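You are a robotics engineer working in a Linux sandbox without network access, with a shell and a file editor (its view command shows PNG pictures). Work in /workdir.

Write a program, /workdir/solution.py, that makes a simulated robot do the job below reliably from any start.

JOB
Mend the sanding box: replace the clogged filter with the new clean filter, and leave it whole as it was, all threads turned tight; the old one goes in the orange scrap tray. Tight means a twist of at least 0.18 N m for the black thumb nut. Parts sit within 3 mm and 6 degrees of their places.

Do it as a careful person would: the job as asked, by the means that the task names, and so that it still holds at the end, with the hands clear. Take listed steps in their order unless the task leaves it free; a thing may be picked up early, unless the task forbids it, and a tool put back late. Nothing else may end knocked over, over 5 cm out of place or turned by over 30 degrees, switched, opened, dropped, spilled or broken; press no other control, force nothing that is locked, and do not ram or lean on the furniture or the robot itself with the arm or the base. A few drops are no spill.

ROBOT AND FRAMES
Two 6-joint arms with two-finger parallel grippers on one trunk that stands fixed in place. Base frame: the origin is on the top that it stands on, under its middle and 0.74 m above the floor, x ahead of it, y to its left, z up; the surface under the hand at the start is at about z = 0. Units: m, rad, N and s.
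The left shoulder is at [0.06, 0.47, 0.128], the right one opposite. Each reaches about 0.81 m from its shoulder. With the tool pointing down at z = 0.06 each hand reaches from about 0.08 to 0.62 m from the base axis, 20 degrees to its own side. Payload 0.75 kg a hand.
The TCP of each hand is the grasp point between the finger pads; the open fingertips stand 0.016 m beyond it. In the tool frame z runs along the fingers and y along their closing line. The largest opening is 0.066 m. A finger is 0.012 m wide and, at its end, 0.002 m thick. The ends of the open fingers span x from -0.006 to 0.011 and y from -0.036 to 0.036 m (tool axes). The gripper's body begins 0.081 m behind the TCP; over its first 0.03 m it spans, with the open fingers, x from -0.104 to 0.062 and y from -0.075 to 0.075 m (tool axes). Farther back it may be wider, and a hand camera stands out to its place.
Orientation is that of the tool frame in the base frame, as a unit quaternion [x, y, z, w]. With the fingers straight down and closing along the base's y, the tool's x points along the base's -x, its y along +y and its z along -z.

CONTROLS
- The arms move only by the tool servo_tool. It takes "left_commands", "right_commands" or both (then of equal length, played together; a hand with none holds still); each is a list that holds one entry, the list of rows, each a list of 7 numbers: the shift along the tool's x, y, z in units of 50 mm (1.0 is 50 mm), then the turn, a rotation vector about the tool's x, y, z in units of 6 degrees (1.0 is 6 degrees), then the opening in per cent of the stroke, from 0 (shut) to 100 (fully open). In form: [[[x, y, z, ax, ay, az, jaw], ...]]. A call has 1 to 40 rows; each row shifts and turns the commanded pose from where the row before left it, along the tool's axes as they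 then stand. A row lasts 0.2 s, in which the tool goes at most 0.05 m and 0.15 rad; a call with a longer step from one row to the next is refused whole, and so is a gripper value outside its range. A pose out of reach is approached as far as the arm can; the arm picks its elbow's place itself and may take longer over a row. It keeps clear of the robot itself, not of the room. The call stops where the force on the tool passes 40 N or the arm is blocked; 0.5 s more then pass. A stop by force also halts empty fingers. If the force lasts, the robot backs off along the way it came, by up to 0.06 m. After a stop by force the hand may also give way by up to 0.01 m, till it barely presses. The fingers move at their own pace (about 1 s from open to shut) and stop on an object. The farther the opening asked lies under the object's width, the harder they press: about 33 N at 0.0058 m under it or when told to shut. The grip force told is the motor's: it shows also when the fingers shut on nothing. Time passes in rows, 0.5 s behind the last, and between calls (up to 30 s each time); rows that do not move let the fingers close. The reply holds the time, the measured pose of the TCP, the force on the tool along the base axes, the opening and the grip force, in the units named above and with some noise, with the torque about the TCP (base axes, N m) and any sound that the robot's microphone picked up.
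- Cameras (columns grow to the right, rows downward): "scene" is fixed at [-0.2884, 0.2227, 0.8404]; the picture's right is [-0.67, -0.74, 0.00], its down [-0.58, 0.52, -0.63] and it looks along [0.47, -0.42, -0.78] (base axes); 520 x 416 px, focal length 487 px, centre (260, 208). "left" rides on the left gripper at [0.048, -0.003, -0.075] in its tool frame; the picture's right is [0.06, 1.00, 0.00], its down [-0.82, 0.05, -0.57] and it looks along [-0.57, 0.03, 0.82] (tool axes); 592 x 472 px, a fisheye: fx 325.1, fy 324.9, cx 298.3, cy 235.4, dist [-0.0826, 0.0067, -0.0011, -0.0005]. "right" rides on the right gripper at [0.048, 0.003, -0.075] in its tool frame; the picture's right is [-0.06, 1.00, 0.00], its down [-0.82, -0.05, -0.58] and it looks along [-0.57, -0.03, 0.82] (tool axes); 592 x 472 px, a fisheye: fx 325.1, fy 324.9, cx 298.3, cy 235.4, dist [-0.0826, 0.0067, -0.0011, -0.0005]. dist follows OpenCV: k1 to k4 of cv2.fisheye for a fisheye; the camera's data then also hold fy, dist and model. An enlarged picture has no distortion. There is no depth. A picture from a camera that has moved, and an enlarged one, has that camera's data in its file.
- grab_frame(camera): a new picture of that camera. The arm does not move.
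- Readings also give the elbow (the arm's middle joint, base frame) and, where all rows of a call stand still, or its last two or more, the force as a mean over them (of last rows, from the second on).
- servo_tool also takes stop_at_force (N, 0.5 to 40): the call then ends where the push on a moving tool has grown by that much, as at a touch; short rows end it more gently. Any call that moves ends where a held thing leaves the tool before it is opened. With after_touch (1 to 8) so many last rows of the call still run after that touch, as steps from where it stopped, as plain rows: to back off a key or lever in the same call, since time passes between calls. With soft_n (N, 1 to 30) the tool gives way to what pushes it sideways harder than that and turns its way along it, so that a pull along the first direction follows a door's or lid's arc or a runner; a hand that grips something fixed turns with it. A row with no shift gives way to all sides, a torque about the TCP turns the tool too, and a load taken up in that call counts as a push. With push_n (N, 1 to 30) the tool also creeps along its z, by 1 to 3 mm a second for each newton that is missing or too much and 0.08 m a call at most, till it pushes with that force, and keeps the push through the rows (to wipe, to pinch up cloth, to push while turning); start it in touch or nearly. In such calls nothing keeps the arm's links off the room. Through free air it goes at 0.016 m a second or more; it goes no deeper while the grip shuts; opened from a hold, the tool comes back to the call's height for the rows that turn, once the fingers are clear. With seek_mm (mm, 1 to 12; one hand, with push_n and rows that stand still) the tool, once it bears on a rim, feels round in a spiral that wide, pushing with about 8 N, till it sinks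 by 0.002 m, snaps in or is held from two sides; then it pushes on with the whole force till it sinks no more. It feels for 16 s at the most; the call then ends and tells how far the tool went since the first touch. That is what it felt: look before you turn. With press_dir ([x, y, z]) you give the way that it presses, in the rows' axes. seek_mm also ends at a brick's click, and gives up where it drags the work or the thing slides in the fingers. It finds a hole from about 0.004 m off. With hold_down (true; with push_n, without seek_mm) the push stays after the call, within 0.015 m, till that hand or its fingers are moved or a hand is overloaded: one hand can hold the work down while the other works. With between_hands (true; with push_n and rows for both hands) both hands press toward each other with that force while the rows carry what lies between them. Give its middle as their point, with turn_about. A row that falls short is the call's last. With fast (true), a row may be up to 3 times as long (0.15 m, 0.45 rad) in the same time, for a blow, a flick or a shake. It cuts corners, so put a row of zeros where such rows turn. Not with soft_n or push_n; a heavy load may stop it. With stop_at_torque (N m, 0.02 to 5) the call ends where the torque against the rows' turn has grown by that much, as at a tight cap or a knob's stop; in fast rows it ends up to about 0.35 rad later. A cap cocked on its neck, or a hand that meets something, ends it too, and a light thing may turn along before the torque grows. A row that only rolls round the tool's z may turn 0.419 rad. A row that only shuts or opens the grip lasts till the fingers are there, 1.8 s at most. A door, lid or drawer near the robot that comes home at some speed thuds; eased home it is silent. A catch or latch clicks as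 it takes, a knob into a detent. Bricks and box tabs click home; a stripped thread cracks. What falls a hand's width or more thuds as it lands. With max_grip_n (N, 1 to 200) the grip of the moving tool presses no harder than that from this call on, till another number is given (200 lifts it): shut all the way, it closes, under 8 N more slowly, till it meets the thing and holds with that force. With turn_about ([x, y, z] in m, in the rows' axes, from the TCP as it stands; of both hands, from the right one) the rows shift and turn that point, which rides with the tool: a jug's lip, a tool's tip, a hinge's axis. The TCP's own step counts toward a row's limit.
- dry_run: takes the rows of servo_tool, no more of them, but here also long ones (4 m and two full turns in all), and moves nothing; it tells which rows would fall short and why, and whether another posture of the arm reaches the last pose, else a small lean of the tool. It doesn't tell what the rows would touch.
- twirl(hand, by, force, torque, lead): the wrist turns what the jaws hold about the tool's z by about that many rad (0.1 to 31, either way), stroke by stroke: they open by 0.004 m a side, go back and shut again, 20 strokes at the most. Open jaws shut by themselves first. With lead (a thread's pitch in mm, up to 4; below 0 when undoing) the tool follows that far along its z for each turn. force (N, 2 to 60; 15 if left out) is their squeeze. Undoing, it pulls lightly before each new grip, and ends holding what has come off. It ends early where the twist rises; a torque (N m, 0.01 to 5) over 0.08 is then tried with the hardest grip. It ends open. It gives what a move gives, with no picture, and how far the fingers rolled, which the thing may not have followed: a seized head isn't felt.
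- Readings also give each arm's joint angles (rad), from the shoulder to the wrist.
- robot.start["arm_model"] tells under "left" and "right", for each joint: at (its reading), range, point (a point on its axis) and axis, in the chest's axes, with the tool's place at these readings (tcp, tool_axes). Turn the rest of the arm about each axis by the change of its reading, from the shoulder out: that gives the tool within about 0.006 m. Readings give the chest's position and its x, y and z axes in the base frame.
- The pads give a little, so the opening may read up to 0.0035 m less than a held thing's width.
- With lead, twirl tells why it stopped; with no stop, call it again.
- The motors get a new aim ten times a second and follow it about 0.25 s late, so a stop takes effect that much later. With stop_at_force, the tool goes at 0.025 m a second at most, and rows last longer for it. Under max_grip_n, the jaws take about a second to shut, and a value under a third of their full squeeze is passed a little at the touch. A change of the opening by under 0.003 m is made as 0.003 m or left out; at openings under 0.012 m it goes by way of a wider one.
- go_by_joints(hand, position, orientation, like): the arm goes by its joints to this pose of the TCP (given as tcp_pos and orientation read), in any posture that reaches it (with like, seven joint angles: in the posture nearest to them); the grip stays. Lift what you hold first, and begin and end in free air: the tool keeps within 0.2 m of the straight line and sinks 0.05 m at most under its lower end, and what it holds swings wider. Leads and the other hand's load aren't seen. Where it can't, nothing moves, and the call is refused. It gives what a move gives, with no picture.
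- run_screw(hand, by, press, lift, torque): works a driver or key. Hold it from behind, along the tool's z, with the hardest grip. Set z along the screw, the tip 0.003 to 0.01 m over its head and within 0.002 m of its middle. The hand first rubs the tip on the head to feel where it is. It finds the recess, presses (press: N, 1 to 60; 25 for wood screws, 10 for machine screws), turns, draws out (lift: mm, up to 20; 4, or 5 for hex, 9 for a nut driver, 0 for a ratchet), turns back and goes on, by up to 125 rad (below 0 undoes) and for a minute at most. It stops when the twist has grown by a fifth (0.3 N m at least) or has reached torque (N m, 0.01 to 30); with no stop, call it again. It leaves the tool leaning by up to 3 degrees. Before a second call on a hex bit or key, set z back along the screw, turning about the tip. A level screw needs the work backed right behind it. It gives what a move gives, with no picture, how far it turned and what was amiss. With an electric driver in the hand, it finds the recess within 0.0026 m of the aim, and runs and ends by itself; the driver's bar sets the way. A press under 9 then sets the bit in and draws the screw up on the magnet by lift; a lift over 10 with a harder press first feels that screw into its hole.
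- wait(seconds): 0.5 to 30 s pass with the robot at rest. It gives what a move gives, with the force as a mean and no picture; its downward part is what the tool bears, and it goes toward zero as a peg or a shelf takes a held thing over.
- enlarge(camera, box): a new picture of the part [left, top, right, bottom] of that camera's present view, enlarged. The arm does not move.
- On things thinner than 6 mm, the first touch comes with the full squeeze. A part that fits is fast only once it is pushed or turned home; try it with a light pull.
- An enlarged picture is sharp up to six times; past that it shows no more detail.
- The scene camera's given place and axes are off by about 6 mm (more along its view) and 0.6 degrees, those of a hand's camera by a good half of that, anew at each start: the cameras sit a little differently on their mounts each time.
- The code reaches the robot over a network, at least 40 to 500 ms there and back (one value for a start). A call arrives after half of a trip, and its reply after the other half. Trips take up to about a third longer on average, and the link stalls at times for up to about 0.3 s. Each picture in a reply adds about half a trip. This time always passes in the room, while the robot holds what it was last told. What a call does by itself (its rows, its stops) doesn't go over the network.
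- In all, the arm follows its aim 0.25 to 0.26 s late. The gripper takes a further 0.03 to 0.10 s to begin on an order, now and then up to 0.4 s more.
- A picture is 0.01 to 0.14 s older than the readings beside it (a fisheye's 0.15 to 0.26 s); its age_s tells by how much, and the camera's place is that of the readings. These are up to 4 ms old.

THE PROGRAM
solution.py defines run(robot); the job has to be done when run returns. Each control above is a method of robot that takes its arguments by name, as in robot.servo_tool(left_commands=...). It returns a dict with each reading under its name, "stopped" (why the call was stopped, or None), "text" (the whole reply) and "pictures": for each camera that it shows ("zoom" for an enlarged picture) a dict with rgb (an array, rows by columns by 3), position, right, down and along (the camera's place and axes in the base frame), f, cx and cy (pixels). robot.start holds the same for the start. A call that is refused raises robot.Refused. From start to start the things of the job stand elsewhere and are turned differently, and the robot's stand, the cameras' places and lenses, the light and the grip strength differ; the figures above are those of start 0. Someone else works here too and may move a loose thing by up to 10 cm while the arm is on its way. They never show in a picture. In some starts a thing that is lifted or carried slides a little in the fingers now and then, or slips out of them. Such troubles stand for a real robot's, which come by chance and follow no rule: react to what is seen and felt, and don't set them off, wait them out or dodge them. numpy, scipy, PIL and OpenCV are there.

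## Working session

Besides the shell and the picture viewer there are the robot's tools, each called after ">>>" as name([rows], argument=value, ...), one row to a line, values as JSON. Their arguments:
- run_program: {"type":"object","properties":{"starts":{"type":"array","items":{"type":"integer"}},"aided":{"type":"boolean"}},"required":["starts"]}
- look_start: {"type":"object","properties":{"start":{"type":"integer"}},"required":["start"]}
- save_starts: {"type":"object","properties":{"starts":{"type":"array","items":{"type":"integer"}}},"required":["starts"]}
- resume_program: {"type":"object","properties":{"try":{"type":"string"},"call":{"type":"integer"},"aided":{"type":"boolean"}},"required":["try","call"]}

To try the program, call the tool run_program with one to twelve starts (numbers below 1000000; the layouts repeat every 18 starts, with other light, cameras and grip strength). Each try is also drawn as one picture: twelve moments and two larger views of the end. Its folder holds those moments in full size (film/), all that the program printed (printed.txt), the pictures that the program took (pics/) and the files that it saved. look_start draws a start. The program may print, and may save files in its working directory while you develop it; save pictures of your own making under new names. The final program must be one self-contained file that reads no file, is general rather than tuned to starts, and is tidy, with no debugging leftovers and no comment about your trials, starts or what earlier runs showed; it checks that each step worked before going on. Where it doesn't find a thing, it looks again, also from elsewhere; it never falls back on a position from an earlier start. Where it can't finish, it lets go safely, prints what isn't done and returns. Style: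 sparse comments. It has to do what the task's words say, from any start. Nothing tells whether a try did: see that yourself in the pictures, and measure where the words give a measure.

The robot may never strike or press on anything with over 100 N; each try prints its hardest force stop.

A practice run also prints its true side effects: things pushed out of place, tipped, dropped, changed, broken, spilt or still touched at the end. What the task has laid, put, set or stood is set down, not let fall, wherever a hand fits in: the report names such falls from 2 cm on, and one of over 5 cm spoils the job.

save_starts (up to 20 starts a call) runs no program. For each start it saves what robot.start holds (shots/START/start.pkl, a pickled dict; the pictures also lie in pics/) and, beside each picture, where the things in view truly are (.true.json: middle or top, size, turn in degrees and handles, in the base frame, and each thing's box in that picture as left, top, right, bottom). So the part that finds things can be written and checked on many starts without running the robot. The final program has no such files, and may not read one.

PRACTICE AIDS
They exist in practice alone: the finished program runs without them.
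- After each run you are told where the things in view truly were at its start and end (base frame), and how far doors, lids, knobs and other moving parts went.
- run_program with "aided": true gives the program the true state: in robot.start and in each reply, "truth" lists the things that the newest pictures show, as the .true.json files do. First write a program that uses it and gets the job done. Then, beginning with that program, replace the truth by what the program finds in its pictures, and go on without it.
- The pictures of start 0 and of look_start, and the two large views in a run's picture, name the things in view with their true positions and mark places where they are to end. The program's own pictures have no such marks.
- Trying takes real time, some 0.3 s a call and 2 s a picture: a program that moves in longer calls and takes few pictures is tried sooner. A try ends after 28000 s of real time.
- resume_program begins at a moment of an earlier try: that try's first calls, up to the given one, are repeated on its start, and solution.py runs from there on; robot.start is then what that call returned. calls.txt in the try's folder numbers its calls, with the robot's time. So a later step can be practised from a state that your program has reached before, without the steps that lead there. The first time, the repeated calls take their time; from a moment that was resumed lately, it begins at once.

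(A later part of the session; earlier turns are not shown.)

```bash
cd /workdir && ls && ls src && wc -l src/*.py solution.py && cat mk.sh fin.sh
```

```text
__pycache__
dev
fin.sh
final_023.py
final_026.py
mk.sh
mont.py
pics
runs
shots
solution.py
src
src_014
src_015
src_016
src_017
src_018
src_019
src_020
src_021
start0
a_geom.py
b_vision.py
c_nut.py
c_shapes.py
d_arm.py
e_job.py
y_big.py
y_drop.py
y_nuts.py
z_dev.py
   107 src/a_geom.py
   229 src/b_vision.py
    88 src/c_nut.py
    91 src/c_shapes.py
   201 src/d_arm.py
   753 src/e_job.py
     4 src/y_big.py
    21 src/y_drop.py
     4 src/y_nuts.py
    43 src/z_dev.py
  1449 solution.py
  2990 total
#!/bin/bash
cd /workdir; cat src/a_geom.py src/b_vision.py src/c_shapes.py src/c_nut.py src/d_arm.py "$@" src/z_dev.py > solution.py; python3 -m py_compile solution.py
#!/bin/bash
cd /workdir
python3 - <<'PY'
import re
text = ''.join(open('src/' + n).read() for n in ('a_geom.py', 'b_vision.py', 'c_shapes.py', 'c_nut.py', 'd_arm.py', 'e_job.py'))
text = ''.join(l for l in text.splitlines(True) if '#dev' not in l).replace('def main(robot)', 'def run(robot)')
text = re.sub(r'\n+(# -{20,} .*)\n+', r'\n\n\n\1\n\n', text)
open('solution.py', 'w').write(text.rstrip() + '\n')
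PY
python3 -m py_compile solution.py
```

```bash
cd /workdir && cat src/e_job.py
```

```text
# ---------------------------------------------------------------- finding and handling parts

CARRY = 0.16  # height of the TCP at which a part in the hand clears the box
LOW = 0.025  # nearer than this to a part, the fingers have no room to move far sideways
TAB = (3.8 * MM, 0, 22 * MM)  # where the TCP stands when the pads hold a tab by its middle
SWING = 2.7  # how far the wrist rolls either way
CONTACT = 5.5  # N of upward force that friction alone doesn't give
FLOORS = np.array([5, 88, 42, 60]) * MM  # table or mat, top of the box, bottom of the pocket, filter
ELBOW_ROOM = 0.23  # a raised hand any nearer to the shoulder swings the elbow far out behind
LEANING = 14 * DEG  # a part that is tilted more is first laid flat
LEAFLET = 0.42, 0.36  # it stands beyond this x and to the right of this y, and shows pictures of the parts
CLEARING = np.array([0.37, 0.54])  # from the box to where the left hand has room to lean over
MIDWAY = np.array([0.305, -0.02])  # both hands reach here
LOOKOUTS = [(0.2, 0.29), (0.16, 0.22), (0.29, 0.4), (0.27, 0.18), (0.16, 0.1), (0.27, 0.02), (0.16, -0.04),
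            (0.32, 0.5)]
NUDGES = np.array([(0, 0, 0), (3, 0, 0), (-3, 0, 0), (0, 3, 0), (0, -3, 0), (0, 6, 0), (0, -6, 0), (0, 0, 4),
                   (0, 0, -4)]) * MM
WIDE_NUDGES = np.array([(0, y, 0) for y in (-15, -12, -9, 9, 12, 15)]) * MM  # one slat looks much like the next
ROLLS = np.array([-8, -4, 4, 8]) * DEG  # by which the wrist may stand off its reading
FINE = np.arange(-4, 5, 2) * MM


class Part:
    def __init__(self, name, shape, height, width=0.0, grasp=(0, 0, 0), spots=()):
        self.name, self.shape = name, shape
        self.leaning_shape = LEANING_FILTER if shape is FILTER else shape
        self.height = height  # of its origin over its foot
        self.width = width  # opening at which the fingers hold it
        self.grasp = downward(grasp, 0)
        self.spots = list(spots)  # where it may be parked: x and y from the box, and the height of the floor
        self.round = shape is NUT
        self.contrast = 3.0 if self.round else 6.0
        self.place = self.twin = None
        self.seen_from = np.zeros(3)
        self.fallen = False
        self.loose, self.raised = False, 0.0  # of a nut: off its stud, or so far above its seat
        self.upset = False  # of a nut: not known to be upright


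def both_ways(place):
    return place, place @ level((0, 0, 0), np.pi)


def facing(arm, place):
    """The place, or the same turned end for end: x points up a slope, or else where it asks less of the wrist."""
    wrist = lambda T: abs(arm.wrist(T @ downward((0, 0, 0), 0)))
    uphill = [T for T in both_ways(place) if T[2, 0] > np.sin(LEANING) and wrist(T) < SWING]
    return min(uphill or both_ways(place), key=wrist)


def tab_grasp(arm, part):
    """The tool's pose in a part's frame; on a tab that leans, it goes along with a share of the slope."""
    place = facing(arm, part.place)
    if tilt_of(place) < LEANING:
        return inv(part.place) @ place @ part.grasp
    tool = lambda askew: place @ pose(turn([*askew, 0]), (0, 0, 11 * MM)) @ shift(z=-11 * MM) @ part.grasp
    askews = np.array([(roll, pitch) for roll in range(-20, 21, 5) for pitch in range(-35, 36, 5)]) * DEG
    for askew in sorted(askews, key=lambda askew: norm([2.5 * askew[0], askew[1], tilt_of(tool(askew))])):
        if tilt_of(tool(askew)) < 48 * DEG and all(arm.attains(tool(askew) @ shift(z=z)) for z in (0, -0.045)):
            return inv(part.place) @ tool(askew)
    raise Trouble(f'the {part.name} lies so that it cannot be gripped')


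def pinch(nut, yaw, pitch):
    """A tool pose with the fingers on either side of a loose nut's disc."""
    depth = min(4 * MM, disc_height(nut.place) - 4.5 * MM)
    return (downward((nut.place @ DISC)[:3, 3], yaw) @ pose(turn([0, pitch, 0]))
            @ shift(-TAB[0] * nut.upset, 0, depth - 16 * MM))


def is_orange(view, tray):
    rim = view.project(apply(tray, rectangle(83.5, 58.5, 0, trim=12)[None, :, :3]))
    red, _, blue = np.median(view.sample(rim)[0], 0)
    return blue < 0.55 * red


def aloft(arm, T, height):
    """The pose raised to at least a height, and moved out from the shoulder or in to it if need be."""
    out, height = T[:2, 3] - arm.shoulder[:2], max(height, T[2, 3])
    radius = np.clip(norm(out), ELBOW_ROOM, 0.605 - 0.39 * height)
    return shift(*out * (radius / norm(out) - 1), height - T[2, 3]) @ T


def travel(arm, target, height=CARRY):
    """Up, across and down to a pose."""
    here = arm.tool
    if norm(gap(here, target)[:2]) > 0.02 or norm(gap(here, target)[3:]) > 20 * DEG:
        if here[2, 3] < height - 0.01:
            arm.step(aloft(arm, here, height))
        if (here[0, 3] > LEAFLET[0]) != (target[0, 3] > LEAFLET[0]) and max(here[1, 3], target[1, 3]) > LEAFLET[1]:
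            arm.step(downward((0.3, 0.45, height), heading(here)))
        arm.step(aloft(arm, target, height))
    if not arm.settle(target, 3 * MM, 4 * MM, 3 * DEG, tries=6):
        raise Mishap(f'the {arm.name} hand falls short of its aim')


def rest(arm):
    travel(arm, downward((0.24, 0.33 * arm.side, 0.22), 0), 0.19)


class Hands:
    """Sighting, picking and placing, by either arm."""

    box = tray = parts = None

    def beside_box(self, part):
        return clearance(apply(inv(self.box.place), [part.place[:3, 3]]), BOX_BULK) < 0.05

    def box_hides(self, point, eye, blocks, margin):
        point, eye = apply(inv(self.box.place), [point, eye])
        return hidden(point[None], eye, blocks, margin)[0]

    def may_be(self, arm, part, view, found):
        """Whether a fit can be the part, and not something that looks like it."""
        eye, point = view.camera[:3, 3], (view.camera @ found.T)[:3, 3]
        ray = (point - eye) / norm(point - eye)
        if point[0] > LEAFLET[0] and point[1] < LEAFLET[1] or part.round and not arm.reaches(point):
            return False
        if part.round:
            disc = (view.camera @ found.T @ DISC)[:3, 3]
            if self.box_hides(disc, eye, BOX_BULK[:1], -4 * MM):
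                return False
            if part.upset and self.box_hides(2 * disc - eye, eye, KNOBS, 3.5 * MM):
                return False
        if part.twin and part.twin.place is not None:
            return norm(np.cross(ray, part.twin.place[:3, 3] - eye)) > (0.022 if part.round else 0.05)
        return part is not self.tray or is_orange(view, found.T)

    def accept(self, arm, part, view, fits, yaw=None):
        best = best_of(f for f in fits if f.count >= 50 and self.may_be(arm, part, view, f))
        seen(arm, part, view, best)  #dev
        if best.T is None:
            return False
        expected = part.place is not None and norm(gap(part.place, view.camera @ best.T)[:3]) < 0.012
        if best.share < (0.38 if expected else 0.5):
            return False
        if part is self.box:
            if yaw is not None:
                off = wrap(yaw - yaw_of(view.camera @ best.T), np.pi)
                yaw = yaw_of(view.camera @ best.T) + off if abs(off) < 8 * DEG else None
            arm.learn(view, best, yaw)
        part.place, part.seen_from = view.camera @ best.T, arm.tool[:3, 3]
        return True

    def options(self, arm, part):
        return dict(contrast=part.contrast, others=[(arm.load.shape, inv(arm.mount) @ arm.held)] if arm.load else [])

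    def sight(self, arm, part, radius=0.0, yaw=None):
        """Looks for a part at its place, or within a radius of it."""
        view, options = arm.look(), self.options(arm, part)
        if part.upset:
            middle = (part.place @ DISC)[:3, 3]
            floor = middle[2] - disc_height(part.place)
            if not radius:
                return self.accept(arm, part, view, search_nut(view, [middle], floor + FINE[::2], [part.place[:3, :3]]))
            spots = [middle, *nut_spots(view, middle, radius, FLOORS[:2], 2)]
            fits = search_nut(view, spots, (floor, *FLOORS[:2]))
            return self.accept(arm, part, view, [f for f in fits if f.merit > 18])
        prior = inv(view.camera) @ part.place
        shape = part.leaning_shape if tilt_of(part.place) > LEANING else part.shape
        sigma = [0.005] * 3 + ([0.01, 0.01, 0.002] if part.round else [0.03] * 3)
        nudges = NUDGES if norm(arm.tool[:3, 3] - part.seen_from) < 0.04 else [*NUDGES, *WIDE_NUDGES]
        starts = [prior @ shift(*d) for d in nudges]
        starts += [inv(arm.mount) @ level((0, 0, 0), roll) @ arm.mount @ prior for roll in ROLLS]
        fits = [fit(view, shape, prior, sigma, start=start, **options) for start in starts]
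        if part.round:
            fits += [fit(view, NUT, prior, sigma, (4, 3, 2, 2), prior @ shift(x, y), **options)
                     for x in FINE for y in FINE]
        if radius:
            yaws = np.array([0] if part.round else range(-12, 13, 3)) * DEG
            fits += search(view, shape, part.place, radius, yaws, np.arange(-14, 15, 7) * MM,
                           0.01 if part.round else 0.06, **options)
        return self.accept(arm, part, view, fits, yaw)

    def scan(self, arm, part, last):
        """Looks for a part all over the camera's view, at each height at which it may lie."""
        view, options = arm.look(), self.options(arm, part)
        ahead = apply(arm.tool, (-0.06, 0, 0))[:2]
        if part.round:
            part.upset = True
            fits = search_nut(view, nut_spots(view, (*ahead, 0.05), 0.2, FLOORS[:2], 5), FLOORS[:2])
            return self.accept(arm, part, view, [f for f in fits if f.merit > 22])
        fits = []
        for floor in FLOORS if part.width else FLOORS[:1]:
            fits += search(view, part.shape, shift(*ahead, floor + part.height), 0.2, np.arange(0, 180, 4) * DEG,
                           (-5 * MM, 5 * MM), **options)
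        if last is not None and part.width:
            fits += search_leaning(view, part.leaning_shape, (*last[:2, 3], 0.06), 0.1, **options)
        return self.accept(arm, part, view, fits)

    def overlook(self, arm, part, **options):
        place = level(part.place[:3, 3], -arm.side * np.pi / 2) if part.round else facing(arm, part.place)
        travel(arm, aloft(arm, downward(apply(place, (-0.03, 0, 0.11)), yaw_of(place)), CARRY))
        return self.sight(arm, part, 0.12, **options)

    def find(self, arm, part, **options):
        """Brings the hand over a part; looks about if it isn't where it was seen last."""
        if not arm.load:
            arm.jaw = STROKE
        last, spots = part.place, [(x, y * arm.side) for x, y in LOOKOUTS]
        if last is not None:
            if not part.fallen and self.overlook(arm, part, **options):
                return
            x, y = last[:2, 3]
            spots.insert(0, (np.clip(x, 0.14, 0.5 if y > LEAFLET[1] else 0.33), y + 0.1 * arm.side))
        for spot in spots:
            travel(arm, aloft(arm, downward((*spot, 0), -arm.side * np.pi / 2), 0.23))
            if self.scan(arm, part, last) and self.overlook(arm, part):
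                part.fallen = False
                return
        part.place, part.fallen = last, True
        raise Lost(f'the {part.name} is nowhere to be seen')

    def track(self, arm, part):
        if not (self.sight(arm, part) or self.sight(arm, part, 0.03)):
            raise Mishap(f'lost sight of the {part.name}')

    def approach(self, arm, part, aim, heights):
        """Comes down on aim(), a tool pose that follows from the part's place, sighting the part on the way."""
        for height in heights:
            back = shift(z=-height)
            for _ in range(5):
                if height > LOW:
                    travel(arm, aim() @ back)
                elif norm((inv(aim()) @ arm.tool)[:2, 3]) < 0.02:
                    arm.feel_down(aim() @ back)
                    arm.settle(aim() @ back, 1 * MM, 1.5 * MM, 1 * DEG, pace=0.006)
                else:
                    raise Mishap(f'the {part.name} is no longer under the hand')
                if part.round and height <= LOW and self.beside_box(part):
                    self.sight(arm, part)  # from this low the box may hide it; the grip will tell
                else:
                    self.track(arm, part)
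                if all(np.less(arm.off(aim() @ back), (max(1.5 * MM, height / 8), 6 * MM, 3 * DEG))):
                    break
            else:
                raise Mishap(f'the hand does not come to rest over the {part.name}')

    def close_on(self, arm, part):
        arm.grip(0)
        if not -(15 * MM if part.upset else 2 * MM) < arm.opening - part.width < (4 * MM if part.upset else 2 * MM):
            raise Mishap(f'the fingers missed the {part.name}')

    def hold(self, arm, part):
        place = min(both_ways(part.place), key=lambda T: T[:3, 0] @ arm.tool[:3, 0])
        if part.round and not part.upset:
            place = level(place[:3, 3], heading(arm.tool))
        note(arm.name[0], 'grips', part.name, arm.opening * 1e3, to_vector(inv(place @ part.grasp) @ arm.tool) * UNITS)  #dev
        arm.held = inv(arm.tool) @ place
        arm.held[1, 3] = 0
        arm.load = part

    def lift(self, arm, by):
        start = arm.tool
        for height in np.linspace(0, by, int(abs(by) / 0.012) + 2)[1:]:
            arm.step(shift(z=height) @ start, 0.005)

    def take(self, arm, part, aim):
        arm.jaw = part.width + 0.018
        part.fallen = part.upset
        self.approach(arm, part, aim, (0.045, 0.018, 0))
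        self.close_on(arm, part)
        part.fallen = False
        self.hold(arm, part)
        self.lift(arm, 0.045)

    def stance(self, arm, nut):
        """The heading and the pitch at which the hand best takes a loose nut, clear of the box and the tray."""
        x, y, z = nut.place[:3, 2]
        if z < -0.8 and nut.place[0, 3] > LEAFLET[0]:
            return -np.pi / 2, 35 * DEG
        flat = abs(z) > np.cos(LEANING)
        yaws = (yaw_of(self.box.place) if flat else np.arctan2(y, x)) + np.arange(4) * np.pi / 2

        def merit(yaw, pitch):
            tool = pinch(nut, yaw, pitch)
            room = min(clearance(apply(inv(part.place) @ tool, HAND), bulk)
                       for part, bulk in ((self.box, BOX_BULK), (self.tray, TRAY_BULK)))
            eye = apply(tool, arm.mount[:3, 3] - (0, 0, 0.045))
            blind = self.box_hides((nut.place @ DISC)[:3, 3], eye, BOX_BULK[:1], 2 * MM)
            wrist, skew = abs(arm.wrist(tool)), abs(tool[:3, 1] @ (x, y, z))
            return min(room / MM, 10) - 20 * abs(pitch) - 4 * skew - 6 * blind - wrist - 1000 * (wrist > SWING)

        return max(((yaw, pitch) for yaw in yaws for pitch in (0, -20 * DEG)), key=lambda stance: merit(*stance))

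    def pick_nut(self, arm, nut):
        if arm.load:
            return
        if nut.place[0, 3] < LEAFLET[0]:
            self.find(arm, self.box)
        self.find(arm, nut)
        nut.upset = nut.place[2, 2] < np.cos(LEANING)
        stance = self.stance(arm, nut)
        note('stance', np.array(stance) / DEG, 'axis', nut.place[:3, 2], truth('black thumb nut'))  #dev
< truncated lines 297-414 >
...)):
            a.twin, b.twin = b, a
        self.yaw = None

    def on_box(self, arm, x, y, z):
        return facing(arm, self.box.place) @ shift(x, y, z)

    def on_stud(self, arm, height=0.0):
        """The place of this arm's nut, so far above its seat."""
        return self.on_box(arm, -STUD_X, 0, PLATE + NUT_HEIGHT + height)

    def prepare(self, arm):
        for y in (0.34, 0.42, 0.28):
            arm.jaw = STROKE
            arm.step(downward((0.27, 0.3 * arm.side, 0.26), 0))
            arm.step(downward((0.27, y * arm.side, 0.15), 0))
            if arm.calibrate():
                return
        raise Trouble(f'the {arm.name} camera does not show the fingers clearly')

    def spot_box(self):
        view = View(self.robot.grab_frame(camera='scene')['pictures']['scene'])
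        closed = GRILLE + NUT.shifted(STUD_X, 0, NUT_HEIGHT) + NUT.shifted(-STUD_X, 0, NUT_HEIGHT)
        best = best_of(search(view, closed, shift(0.25, 0, MAT + BOX_HEIGHT + PLATE), 0.25,
                              np.arange(0, 180, 4) * DEG, lean=0.02))
        if best.share > 0.5:
            seen = view.camera @ best.T
            note('scene', best.share, seen[:3, 3] * 1e3, yaw_of(seen) / DEG)  #dev
            self.yaw = yaw_of(seen)
            self.box.place = level((*seen[:2, 3], MAT + BOX_HEIGHT), self.yaw)

    def reach_stud(self, arm):
        nut = self.nuts[arm]
        self.find(arm, self.box, yaw=self.yaw)
        for other in self.arms:
            if not self.nuts[other].loose:
                self.nuts[other].place = self.on_stud(other)
        arm.jaw = nut.width + 0.014
        self.approach(arm, self.box, lambda: self.on_stud(arm, nut.raised) @ nut.grasp, (0.03, 0.014))
        arm.feel_down(self.on_stud(arm, nut.raised + 4 * MM) @ nut.grasp)

    def track_stud(self, arm):
        self.track(arm, self.box)
        if arm.off(self.on_stud(arm))[0] > 8 * MM:
            raise Mishap(f'the stud is not between the {arm.name} fingers')

    def seize(self, arm, angle):
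        """Winds the open hand back to an angle of the wrist and takes the nut on its stud."""
        nut = self.nuts[arm]
        arm.grip(nut.width + 0.011)
        arm.roll(arm.side * arm.q[5] - angle)
        self.track_stud(arm)
        centre = apply(self.on_stud(arm, np.clip(nut.raised, 0, THREAD)), nut.grasp[:3, 3])
        arm.settle(downward(centre, heading(arm.tool)), 1 * MM, 1.5 * MM, 0.8 * DEG, pace=0.006)
        self.close_on(arm, nut)

    def stroke(self, arm, way, **options):
        """Turns the nut as far as the wrist goes: way is 1 to tighten, -1 to undo."""
        nut = self.nuts[arm]
        self.seize(arm, way * SWING)
        if way > 0:
            arm.step(shift(z=-1.5 * MM) @ arm.tool, free=False)
        turned = arm.roll(2 * way * SWING, **options)
        nut.raised -= PITCH * turned / (2 * np.pi)
        note(arm.name[0], 'stroke', nut.raised * 1e3, turned, arm.opening * 1e3, (inv(self.on_stud(arm)) @ arm.tool)[:3, 3] * 1e3, arm.force, arm.twist, truth('black thumb nut'))  #dev

    def gauge(self, arm):
        """Measures how far the nut stands above its seat, with the open hand around it."""
        nut = self.nuts[arm]
        guess = np.clip(nut.raised, 0, THREAD)
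        arm.grip(nut.width + 0.011)
        arm.roll(arm.side * (arm.q[5] - arm.wrist(self.on_stud(arm) @ nut.grasp)))
        for _ in range(3):
            arm.settle(self.on_stud(arm, guess) @ nut.grasp, 1 * MM, 2 * MM, 1 * DEG, pace=0.006)
            self.track_stud(arm)
            view = arm.look()
            prior = inv(view.camera) @ self.on_stud(arm, guess)
            best = best_of(fit(view, NUT, prior, [0.4 * MM, 0.4 * MM, 4 * MM, 0.01, 0.01, 0.002], (4, 3, 2, 2),
                               prior @ shift(0, y * MM, z * MM - guess), contrast=nut.contrast)
                           for y in (-1, 0, 1) for z in range(-1, 11))
            off = (inv(self.on_stud(arm)) @ view.camera @ best.T)[:3, 3]
            note(arm.name[0], 'nut height', best.share, best.count, off * 1e3, truth('black thumb nut'))  #dev
            if best.share > 0.35 and norm(off[:2]) < 2 * MM:
                nut.place, nut.raised, nut.fallen = view.camera @ best.T, off[2], False
                return
            guess += 2 * MM
        nut.fallen = True
        raise Mishap(f'the {nut.name} is not to be seen on its stud')

    def comes_off(self, arm):
        """Pulls lightly at a nut that has risen to the end of its thread."""
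        nut = self.nuts[arm]
        self.gauge(arm)
        if nut.raised < THREAD - 1.5 * PITCH:
            return False
        arm.settle(self.on_stud(arm, nut.raised) @ nut.grasp, 1 * MM, 1.2 * MM, pace=0.006)
        self.close_on(arm, nut)
        start, before = arm.tool, gap(self.box.place, arm.tool)[2]
        for rise in (2 * MM, 4 * MM, 6 * MM):
            arm.step(shift(z=rise) @ start, 0.004, free=False)
            if arm.force[2] < -9:
                break
        nut.place = arm.tool @ inv(start) @ nut.place
        self.track(arm, self.box)
        note(arm.name[0], 'pull', (gap(self.box.place, arm.tool)[2] - before) * 1e3, arm.force)  #dev
        if gap(self.box.place, arm.tool)[2] - before > 2 * MM:
            return True
        arm.step(start, 0.004, free=False)
        nut.raised = THREAD - PITCH
        return False

    def call_in(self, arm, pick, nut):
        """Has the other hand pick a nut up and set it down within this one's reach."""
        other = self.left if arm is self.right else self.right
        rest(arm)
        self.attempt(other, lambda other: (pick(other, nut), self.put_nut(other, MIDWAY)))
        self.attempt(other, rest)

    def fetch_nut(self, arm, nut):
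        try:
            self.pick_nut(arm, nut)
        except Lost:
            self.call_in(arm, self.pick_nut, nut)
            self.pick_nut(arm, nut)

    def is_loose(self, arm, nut):
        """Whether a nut is off its stud; one that was missed there is looked for."""
        if nut.fallen and not nut.loose:
            self.find(arm, self.box)
            with suppress(Lost):
                self.find(arm, nut)
            off = gap(self.on_stud(arm), nut.place)
            nut.loose = nut.upset = norm(off[:2]) > 8 * MM or off[2] > THREAD + 5 * MM
        return nut.loose

    def take_nut_off(self, arm):
        nut = self.nuts[arm]
        if not self.is_loose(arm, nut):
            self.reach_stud(arm)
            for _ in range(24):
                self.stroke(arm, -1)
                if nut.raised > THREAD + PITCH / 2 and self.comes_off(arm):
                    break
            else:
                raise Trouble(f'the {nut.name} does not come off')
            nut.loose = True
            self.hold(arm, nut)
            self.lift(arm, 0.016)
        self.fetch_nut(arm, nut)
        self.park(arm)

    def take_grille_off(self, arm):
        if self.grille.place is None:
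            self.find(arm, self.box)
            self.grille.place = self.on_box(arm, 0, 0, PLATE)
        self.pick(arm, self.grille)
        self.park(arm)
        self.box.shape = BOX

    def scrap_filter(self, arm):
        inside = lambda: facing(arm, self.tray.place) @ shift(z=-0.5 * MM)
        if arm.load:
            self.park(arm)
        self.find(arm, self.tray)
        if self.old.place is None:
            self.find(arm, self.box)
            self.old.place = self.on_box(arm, 0, 0, -POCKET)
        self.pick(arm, self.old)
        self.set_down(arm, inside())
        self.track(arm, self.tray)
        self.check(self.old, inside(), 0.025, 6 * DEG)

    def check(self, part, seat, within=3 * MM, lean=2.5 * DEG):
        off = gap(seat, part.place)
        note('check', part.name, off[:3] * 1e3, tilt_of(inv(seat) @ part.place) / DEG, wrap(yaw_of(part.place) - yaw_of(seat), np.pi) / DEG)  #dev
        if norm(off[:3]) > within or tilt_of(inv(seat) @ part.place) > lean:
            raise Mishap(f'the {part.name} does not sit in its place')

    def install(self, arm, part, seat, clear, offsets):
        """Fits a part that hides the box when held: the empty hand first sights the box from where it will let go."""
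        if arm.load or norm(gap(part.place, self.box.place)[:2]) < 0.12:
            self.pick(arm, part)
            self.park(arm)
        self.find(arm, self.box)
        self.approach(arm, self.box, lambda: seat() @ part.grasp, (clear + 0.02, clear))
        self.pick(arm, part)
        travel(arm, shift(z=clear + 0.025) @ seat() @ inv(arm.held))
        self.feel(arm)
        for x, y in offsets:
            self.lower(arm, seat() @ shift(x, y), clear)
            self.feel(arm)
            ends = apply(inv(seat()) @ arm.tool @ arm.held, [(-STUD_X, 0, 0), (STUD_X, 0, 0)])
            note('ends', ends.ravel() * 1e3)  #dev
            if ends[:, 2].max() < 8.5 * MM:
                return self.withdraw(arm)
            self.lift(arm, clear + 3 * MM - ends[:, 2].min())
            self.feel(arm)
        raise Mishap(f'the {part.name} does not go into its place')

    def fit_filter(self, arm):
        seat = lambda: self.on_box(arm, 0, 0, -POCKET)
        self.install(arm, self.new, seat, POCKET + self.new.height + 4 * MM, 2 * SPIRAL[:7])
        self.track(arm, self.box)
        self.check(self.new, seat())

    def fit_grille(self, arm):
        seat = lambda: self.on_box(arm, 0, 0, PLATE)
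        self.install(arm, self.grille, seat, STUD_HEIGHT + 4 * MM, SPIRAL)
        self.check(self.grille, seat(), 7 * MM)
        self.box.shape = COVERED

    def tighten(self, arm):
        nut = self.nuts[arm]
        self.gauge(arm)
        for _ in range(24):
            self.stroke(arm, 1, pace=0.14, stop_at_torque=0.15)
            stopped = arm.reply['stopped']
            if stopped or nut.raised < -1.5 * PITCH:
                self.gauge(arm)
                if stopped and nut.raised < 0.6 * THREAD:
                    break
                if stopped:  # jammed above its seat
                    self.stroke(arm, -1)
        else:
            raise Trouble(f'the {nut.name} does not run down its thread')
        self.seize(arm, 1.0)
        twists = [0.0] * 5
        for _ in range(20):
            arm.roll(0.04)
            note(arm.name[0], 'twist', arm.twist, truth('black thumb nut'))  #dev
            twists.append(arm.twist)
            if arm.twist > TWIST or np.mean(twists[-5:]) > 0.8 * TWIST:
                print(f'The {nut.name} is tight: the wrist reads {arm.twist:.2f} N m.')
                return arm.grip(nut.width + 0.014)
        raise Mishap(f'the {nut.name} does not get tight')

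    def pick_upright(self, arm, nut):
        """Ends with the nut square in the fingers; the left hand first turns up one that has fallen over."""
        for _ in range(10):
            if arm.load:
                self.park(arm)
            self.fetch_nut(arm, nut)
            if not nut.upset:
                nut.upset = not self.feel(arm)
                if not nut.upset and tilt_of(arm.held) < 8 * DEG:
                    return
            elif arm is self.left:
                self.put_nut(arm, self.box.place[:2, 3] + CLEARING, 6 * MM, -45 * DEG, 35 * DEG)
            else:
                self.put_nut(arm, MIDWAY)
                self.call_in(arm, self.pick_upright, nut)
        raise Trouble(f'the {nut.name} cannot be set upright')

    def fit_nut(self, arm):
        nut = self.nuts[arm]
        if self.is_loose(arm, nut):
            seat = lambda: self.on_stud(arm, THREAD)
            self.pick_upright(arm, nut)
            travel(arm, shift(z=0.035) @ seat() @ inv(arm.held), 0.145)
            for x, y in [(0, 0), (0, 0), *SPIRAL]:
                if not self.feel(arm) or tilt_of(arm.held) > 12 * DEG:
                    raise Mishap(f'the {nut.name} has turned in the fingers')
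                self.approach(arm, self.box, lambda: seat() @ inv(arm.held), (0.016,))
                if self.lower(arm, seat() @ shift(x, y), 12 * MM) < 4 * MM:
                    break
                self.lift(arm, 0.006)
            else:
                nut.upset = True
                raise Mishap(f'the {nut.name} does not go on its stud')
            self.release(arm)
            nut.loose, nut.raised = False, THREAD
        else:
            self.reach_stud(arm)
        self.tighten(arm)
        self.lift(arm, 0.03)

    def steps(self):
        left, right = self.arms
        return [('finding the clean filter', right, lambda arm: self.find(arm, self.new)),
                ('finding the scrap tray', left, lambda arm: self.find(arm, self.tray)),
                ('taking off the left nut', left, self.take_nut_off),
                ('taking off the right nut', right, self.take_nut_off),
                ('taking off the grille', left, self.take_grille_off),
                ('putting the clogged filter in the tray', left, self.scrap_filter),
                ('fitting the clean filter', right, self.fit_filter),
                ('fitting the grille', left, self.fit_grille),
                ('fitting and tightening the left nut', left, self.fit_nut),
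                ('fitting and tightening the right nut', right, self.fit_nut)]

    def back_off(self, arm):
        if not arm.load:
            arm.grip(min(STROKE, max(arm.jaw, arm.opening + 0.012)))
        self.lift(arm, 0.03)

    def attempt(self, arm, step):
        for left in range(5, -1, -1):
            try:
                return step(arm)
            except Mishap as mishap:
                note('MISHAP', mishap)  #dev
                if not left:
                    raise Trouble(mishap)
                print(f'Trying again: {mishap}.')
            with suppress(Mishap):
                self.back_off(arm)

    def work(self, steps):
        """Does the steps, striking each from the list once it is done."""
        for arm in self.arms:
            self.attempt(arm, self.prepare)
            self.attempt(arm, rest)
        self.spot_box()
        while steps:
            _, arm, step = steps[0]
            note('=====', _); DEV['step'] = _  #dev
            self.attempt(arm, step)
            steps.pop(0)
            if not steps or steps[0][1] is not arm:
                self.attempt(arm, rest)

    def give_up(self):
        for arm in self.arms:
            with suppress(Trouble, self.robot.Refused):
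                self.back_off(arm)
            with suppress(Trouble, self.robot.Refused):
                self.attempt(arm, lambda arm: arm.load and self.park(arm))
            with suppress(Trouble, self.robot.Refused):
                rest(arm)


def main(robot):
    job = Job(robot)
    steps = job.steps()
    try:
        job.work(steps)
    except (Trouble, robot.Refused) as trouble:
        note('GIVE UP', trouble)  #dev
        print(f'Stopping: {trouble}.')
        job.give_up()
    print('Not done: ' + ', '.join(step[0] for step in steps) + '.' if steps else 'The sanding box is mended.')
```

```bash
cd /workdir && sed -n 292,420p src/e_job.py
```

```text
            self.find(arm, self.box)
        self.find(arm, nut)
        nut.upset = nut.place[2, 2] < np.cos(LEANING)
        stance = self.stance(arm, nut)
        note('stance', np.array(stance) / DEG, 'axis', nut.place[:3, 2], truth('black thumb nut'))  #dev
        if not nut.upset:
            nut.place = level(nut.place[:3, 3], stance[0])
        self.take(arm, nut, lambda: pinch(nut, *stance))

    def pick(self, arm, part):
        if arm.load:
            return
        self.find(arm, part)
        grasp = tab_grasp(arm, part)
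        self.take(arm, part, lambda: part.place @ grasp)
        if tilt_of(part.place) > LEANING:
            arm.step(aloft(arm, arm.tool, CARRY + 0.01))
            arm.step(level(apply(arm.tool, arm.held[:3, 3]), yaw_of(arm.tool @ arm.held)) @ inv(arm.held))
            self.park(arm)
            self.pick(arm, part)

    def feel(self, arm):
        """Measures how the part lies in the fingers."""
        part, view = arm.load, arm.look()
        prior = inv(arm.mount) @ arm.held
        if part.round:
            sigma, reaches = [0.003, 0.001, 0.003, 0.01, 0.03, 0.002], (4, 3, 2, 2)
            starts = [prior @ shift(x, 0, z) for x in FINE for z in np.arange(-8, 5, 2) * MM]
        else:
            sigma, reaches = [0.003, 0.001, 0.003, 0.03, 0.06, 0.03], (10, 8, 6, 4, 3, 2, 2)
            starts = [prior @ from_vector(np.array([x, 0, z, 0, pitch, 0])) for x in FINE[::2] for z in FINE[::2]
                      for pitch in (0, -0.08, 0.08)]
        best = best_of(fit(view, part.shape, prior, sigma, reaches, T, contrast=part.contrast) for T in starts)
        note(arm.name[0], 'feels', part.name, best.share, best.count, to_vector(part.grasp @ arm.mount @ best.T) * UNITS)  #dev
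        if best.share > 0.35:
            arm.held = arm.mount @ best.T
        return best.share > 0.35

    def lower(self, arm, place, start, beyond=8 * MM):
        """Goes down in small steps till the part bears; tells how high over the place it then is."""
        target = place @ inv(arm.held)
        arm.feel_down(shift(z=start + 4 * MM) @ target)
        arm.settle(shift(z=start) @ target, 0.7 * MM, 2 * MM, 0.4 * DEG, pace=0.004)
        for height in np.arange(start - 1.5 * MM, -beyond - 15 * MM, -1.5 * MM):
            arm.step(shift(z=height) @ target, 0.004, free=False)
            left = gap(target, arm.tool)[2]
            if arm.force[2] > CONTACT or left < -beyond:
                break
        if arm.force[2] <= CONTACT:
            raise Mishap(f'nothing bears the {arm.load.name}')
        note(arm.name[0], 'lowered', arm.load.name, gap(target, arm.tool) * UNITS, 'aim', height * 1e3, arm.force, truth(dict(nut='black thumb nut', grille='slatted grille').get(arm.load.name.split()[-1], arm.load.name)))  #dev
        arm.step(arm.tool, free=False)
        return left

    def release(self, arm):
        part, arm.load = arm.load, None
        part.place = arm.tool @ arm.held
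        for _ in range(4):
            arm.grip(part.width + 0.014)
            if arm.opening > arm.jaw - 2 * MM:
                break
            arm.step(shift(z=2 * MM) @ arm.tool)
        return part

    def withdraw(self, arm):
        part = self.release(arm)
        self.lift(arm, 0.04)
        if not part.upset:
            self.track(arm, part)

    def set_down(self, arm, place):
        travel(arm, shift(z=0.05) @ place @ inv(arm.held))
        if not arm.load.upset:
            self.feel(arm)
        slack = 12 * MM * tilt_of(arm.held) * (not arm.load.round)
        if self.lower(arm, place, 16 * MM + slack, 20 * MM) > 13 * MM + slack:
            raise Mishap(f'something lies under the {arm.load.name}')
        self.withdraw(arm)

    def put_nut(self, arm, spot, floor=MAT, least=-22 * DEG, most=10 * DEG):
        """Sets a nut down as nearly upright as a pitch of the hand between two angles brings it."""
        x, _, z = arm.held[:3, 2]
        pitch = np.clip(np.arctan2(x, -z), least, most)
        tool = downward(np.zeros(3), -arm.side * np.pi / 2) @ pose(turn([0, pitch, 0]))
        R = (tool @ arm.held)[:3, :3]
        self.set_down(arm, pose(R, (*spot, floor + disc_height(R))) @ inv(DISC))

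    def park(self, arm):
        """Sets the part down beside the box, each time at the next of its spots that is free."""
        part = arm.load
        taken = [other.place[:2, 3] for other in self.parts if other is not part and other.place is not None]
        for x, y, floor in list(part.spots):
            part.spots.append(part.spots.pop(0))
            spot = self.box.place[:2, 3] + (x, y)
            if all(norm(spot - other) > (0.04 if part.round else 0.1) for other in taken):
                break
        if part.round:
            self.put_nut(arm, spot if arm.reaches(spot) else MIDWAY, floor)
        else:
            self.set_down(arm, facing(arm, shift(*spot, floor + part.height)))


# ---------------------------------------------------------------- the job

TWIST = 0.36  # N m read at the wrist: the 0.18 asked for, the joint's friction and a margin
SPIRAL = np.array([(0, 0)] + [(r * np.cos(a), r * np.sin(a)) for r, n in ((1.3, 6), (2.6, 10))
                              for a in np.arange(n) * 2 * np.pi / n]) * MM
COVERED = GRILLE.shifted(0, 0, PLATE)


class Job(Hands):
    def __init__(self, robot):
        self.robot = robot
        self.left, self.right = self.arms = Arm(robot, 'left'), Arm(robot, 'right')
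        self.box = Part('box', COVERED, BOX_HEIGHT)
        self.tray = Part('tray', TRAY, 25 * MM)
        self.grille = Part('grille', GRILLE.unsigned(), PLATE, 5.3 * MM, TAB, [(0.11, 0.37, 0), (0.14, 0.48, 0)])
        self.old = Part('clogged filter', FILTER, 20.5 * MM, 7 * MM, TAB, [(0.14, 0.5, 0), (0.3, 0.45, 0)])
        self.new = Part('clean filter', FILTER, 20.5 * MM, 7 * MM, TAB, [(0.03, -0.21, MAT), (0.11, -0.37, 0)])
        self.nuts = {arm: Part(f'{arm.name} nut', NUT, NUT_HEIGHT, 26.5 * MM, (0, 0, 7 * MM),
                               [(0.14, y * arm.side, MAT) for y in (0.09, 0.055, 0.11)]) for arm in self.arms}
        self.parts = self.grille, self.old, self.new, *self.nuts.values()
        for a, b in ((self.old, self.new), tuple(self.nuts.values())):
            a.twin, b.twin = b, a
        self.yaw = None

    def on_box(self, arm, x, y, z):
        return facing(arm, self.box.place) @ shift(x, y, z)
```

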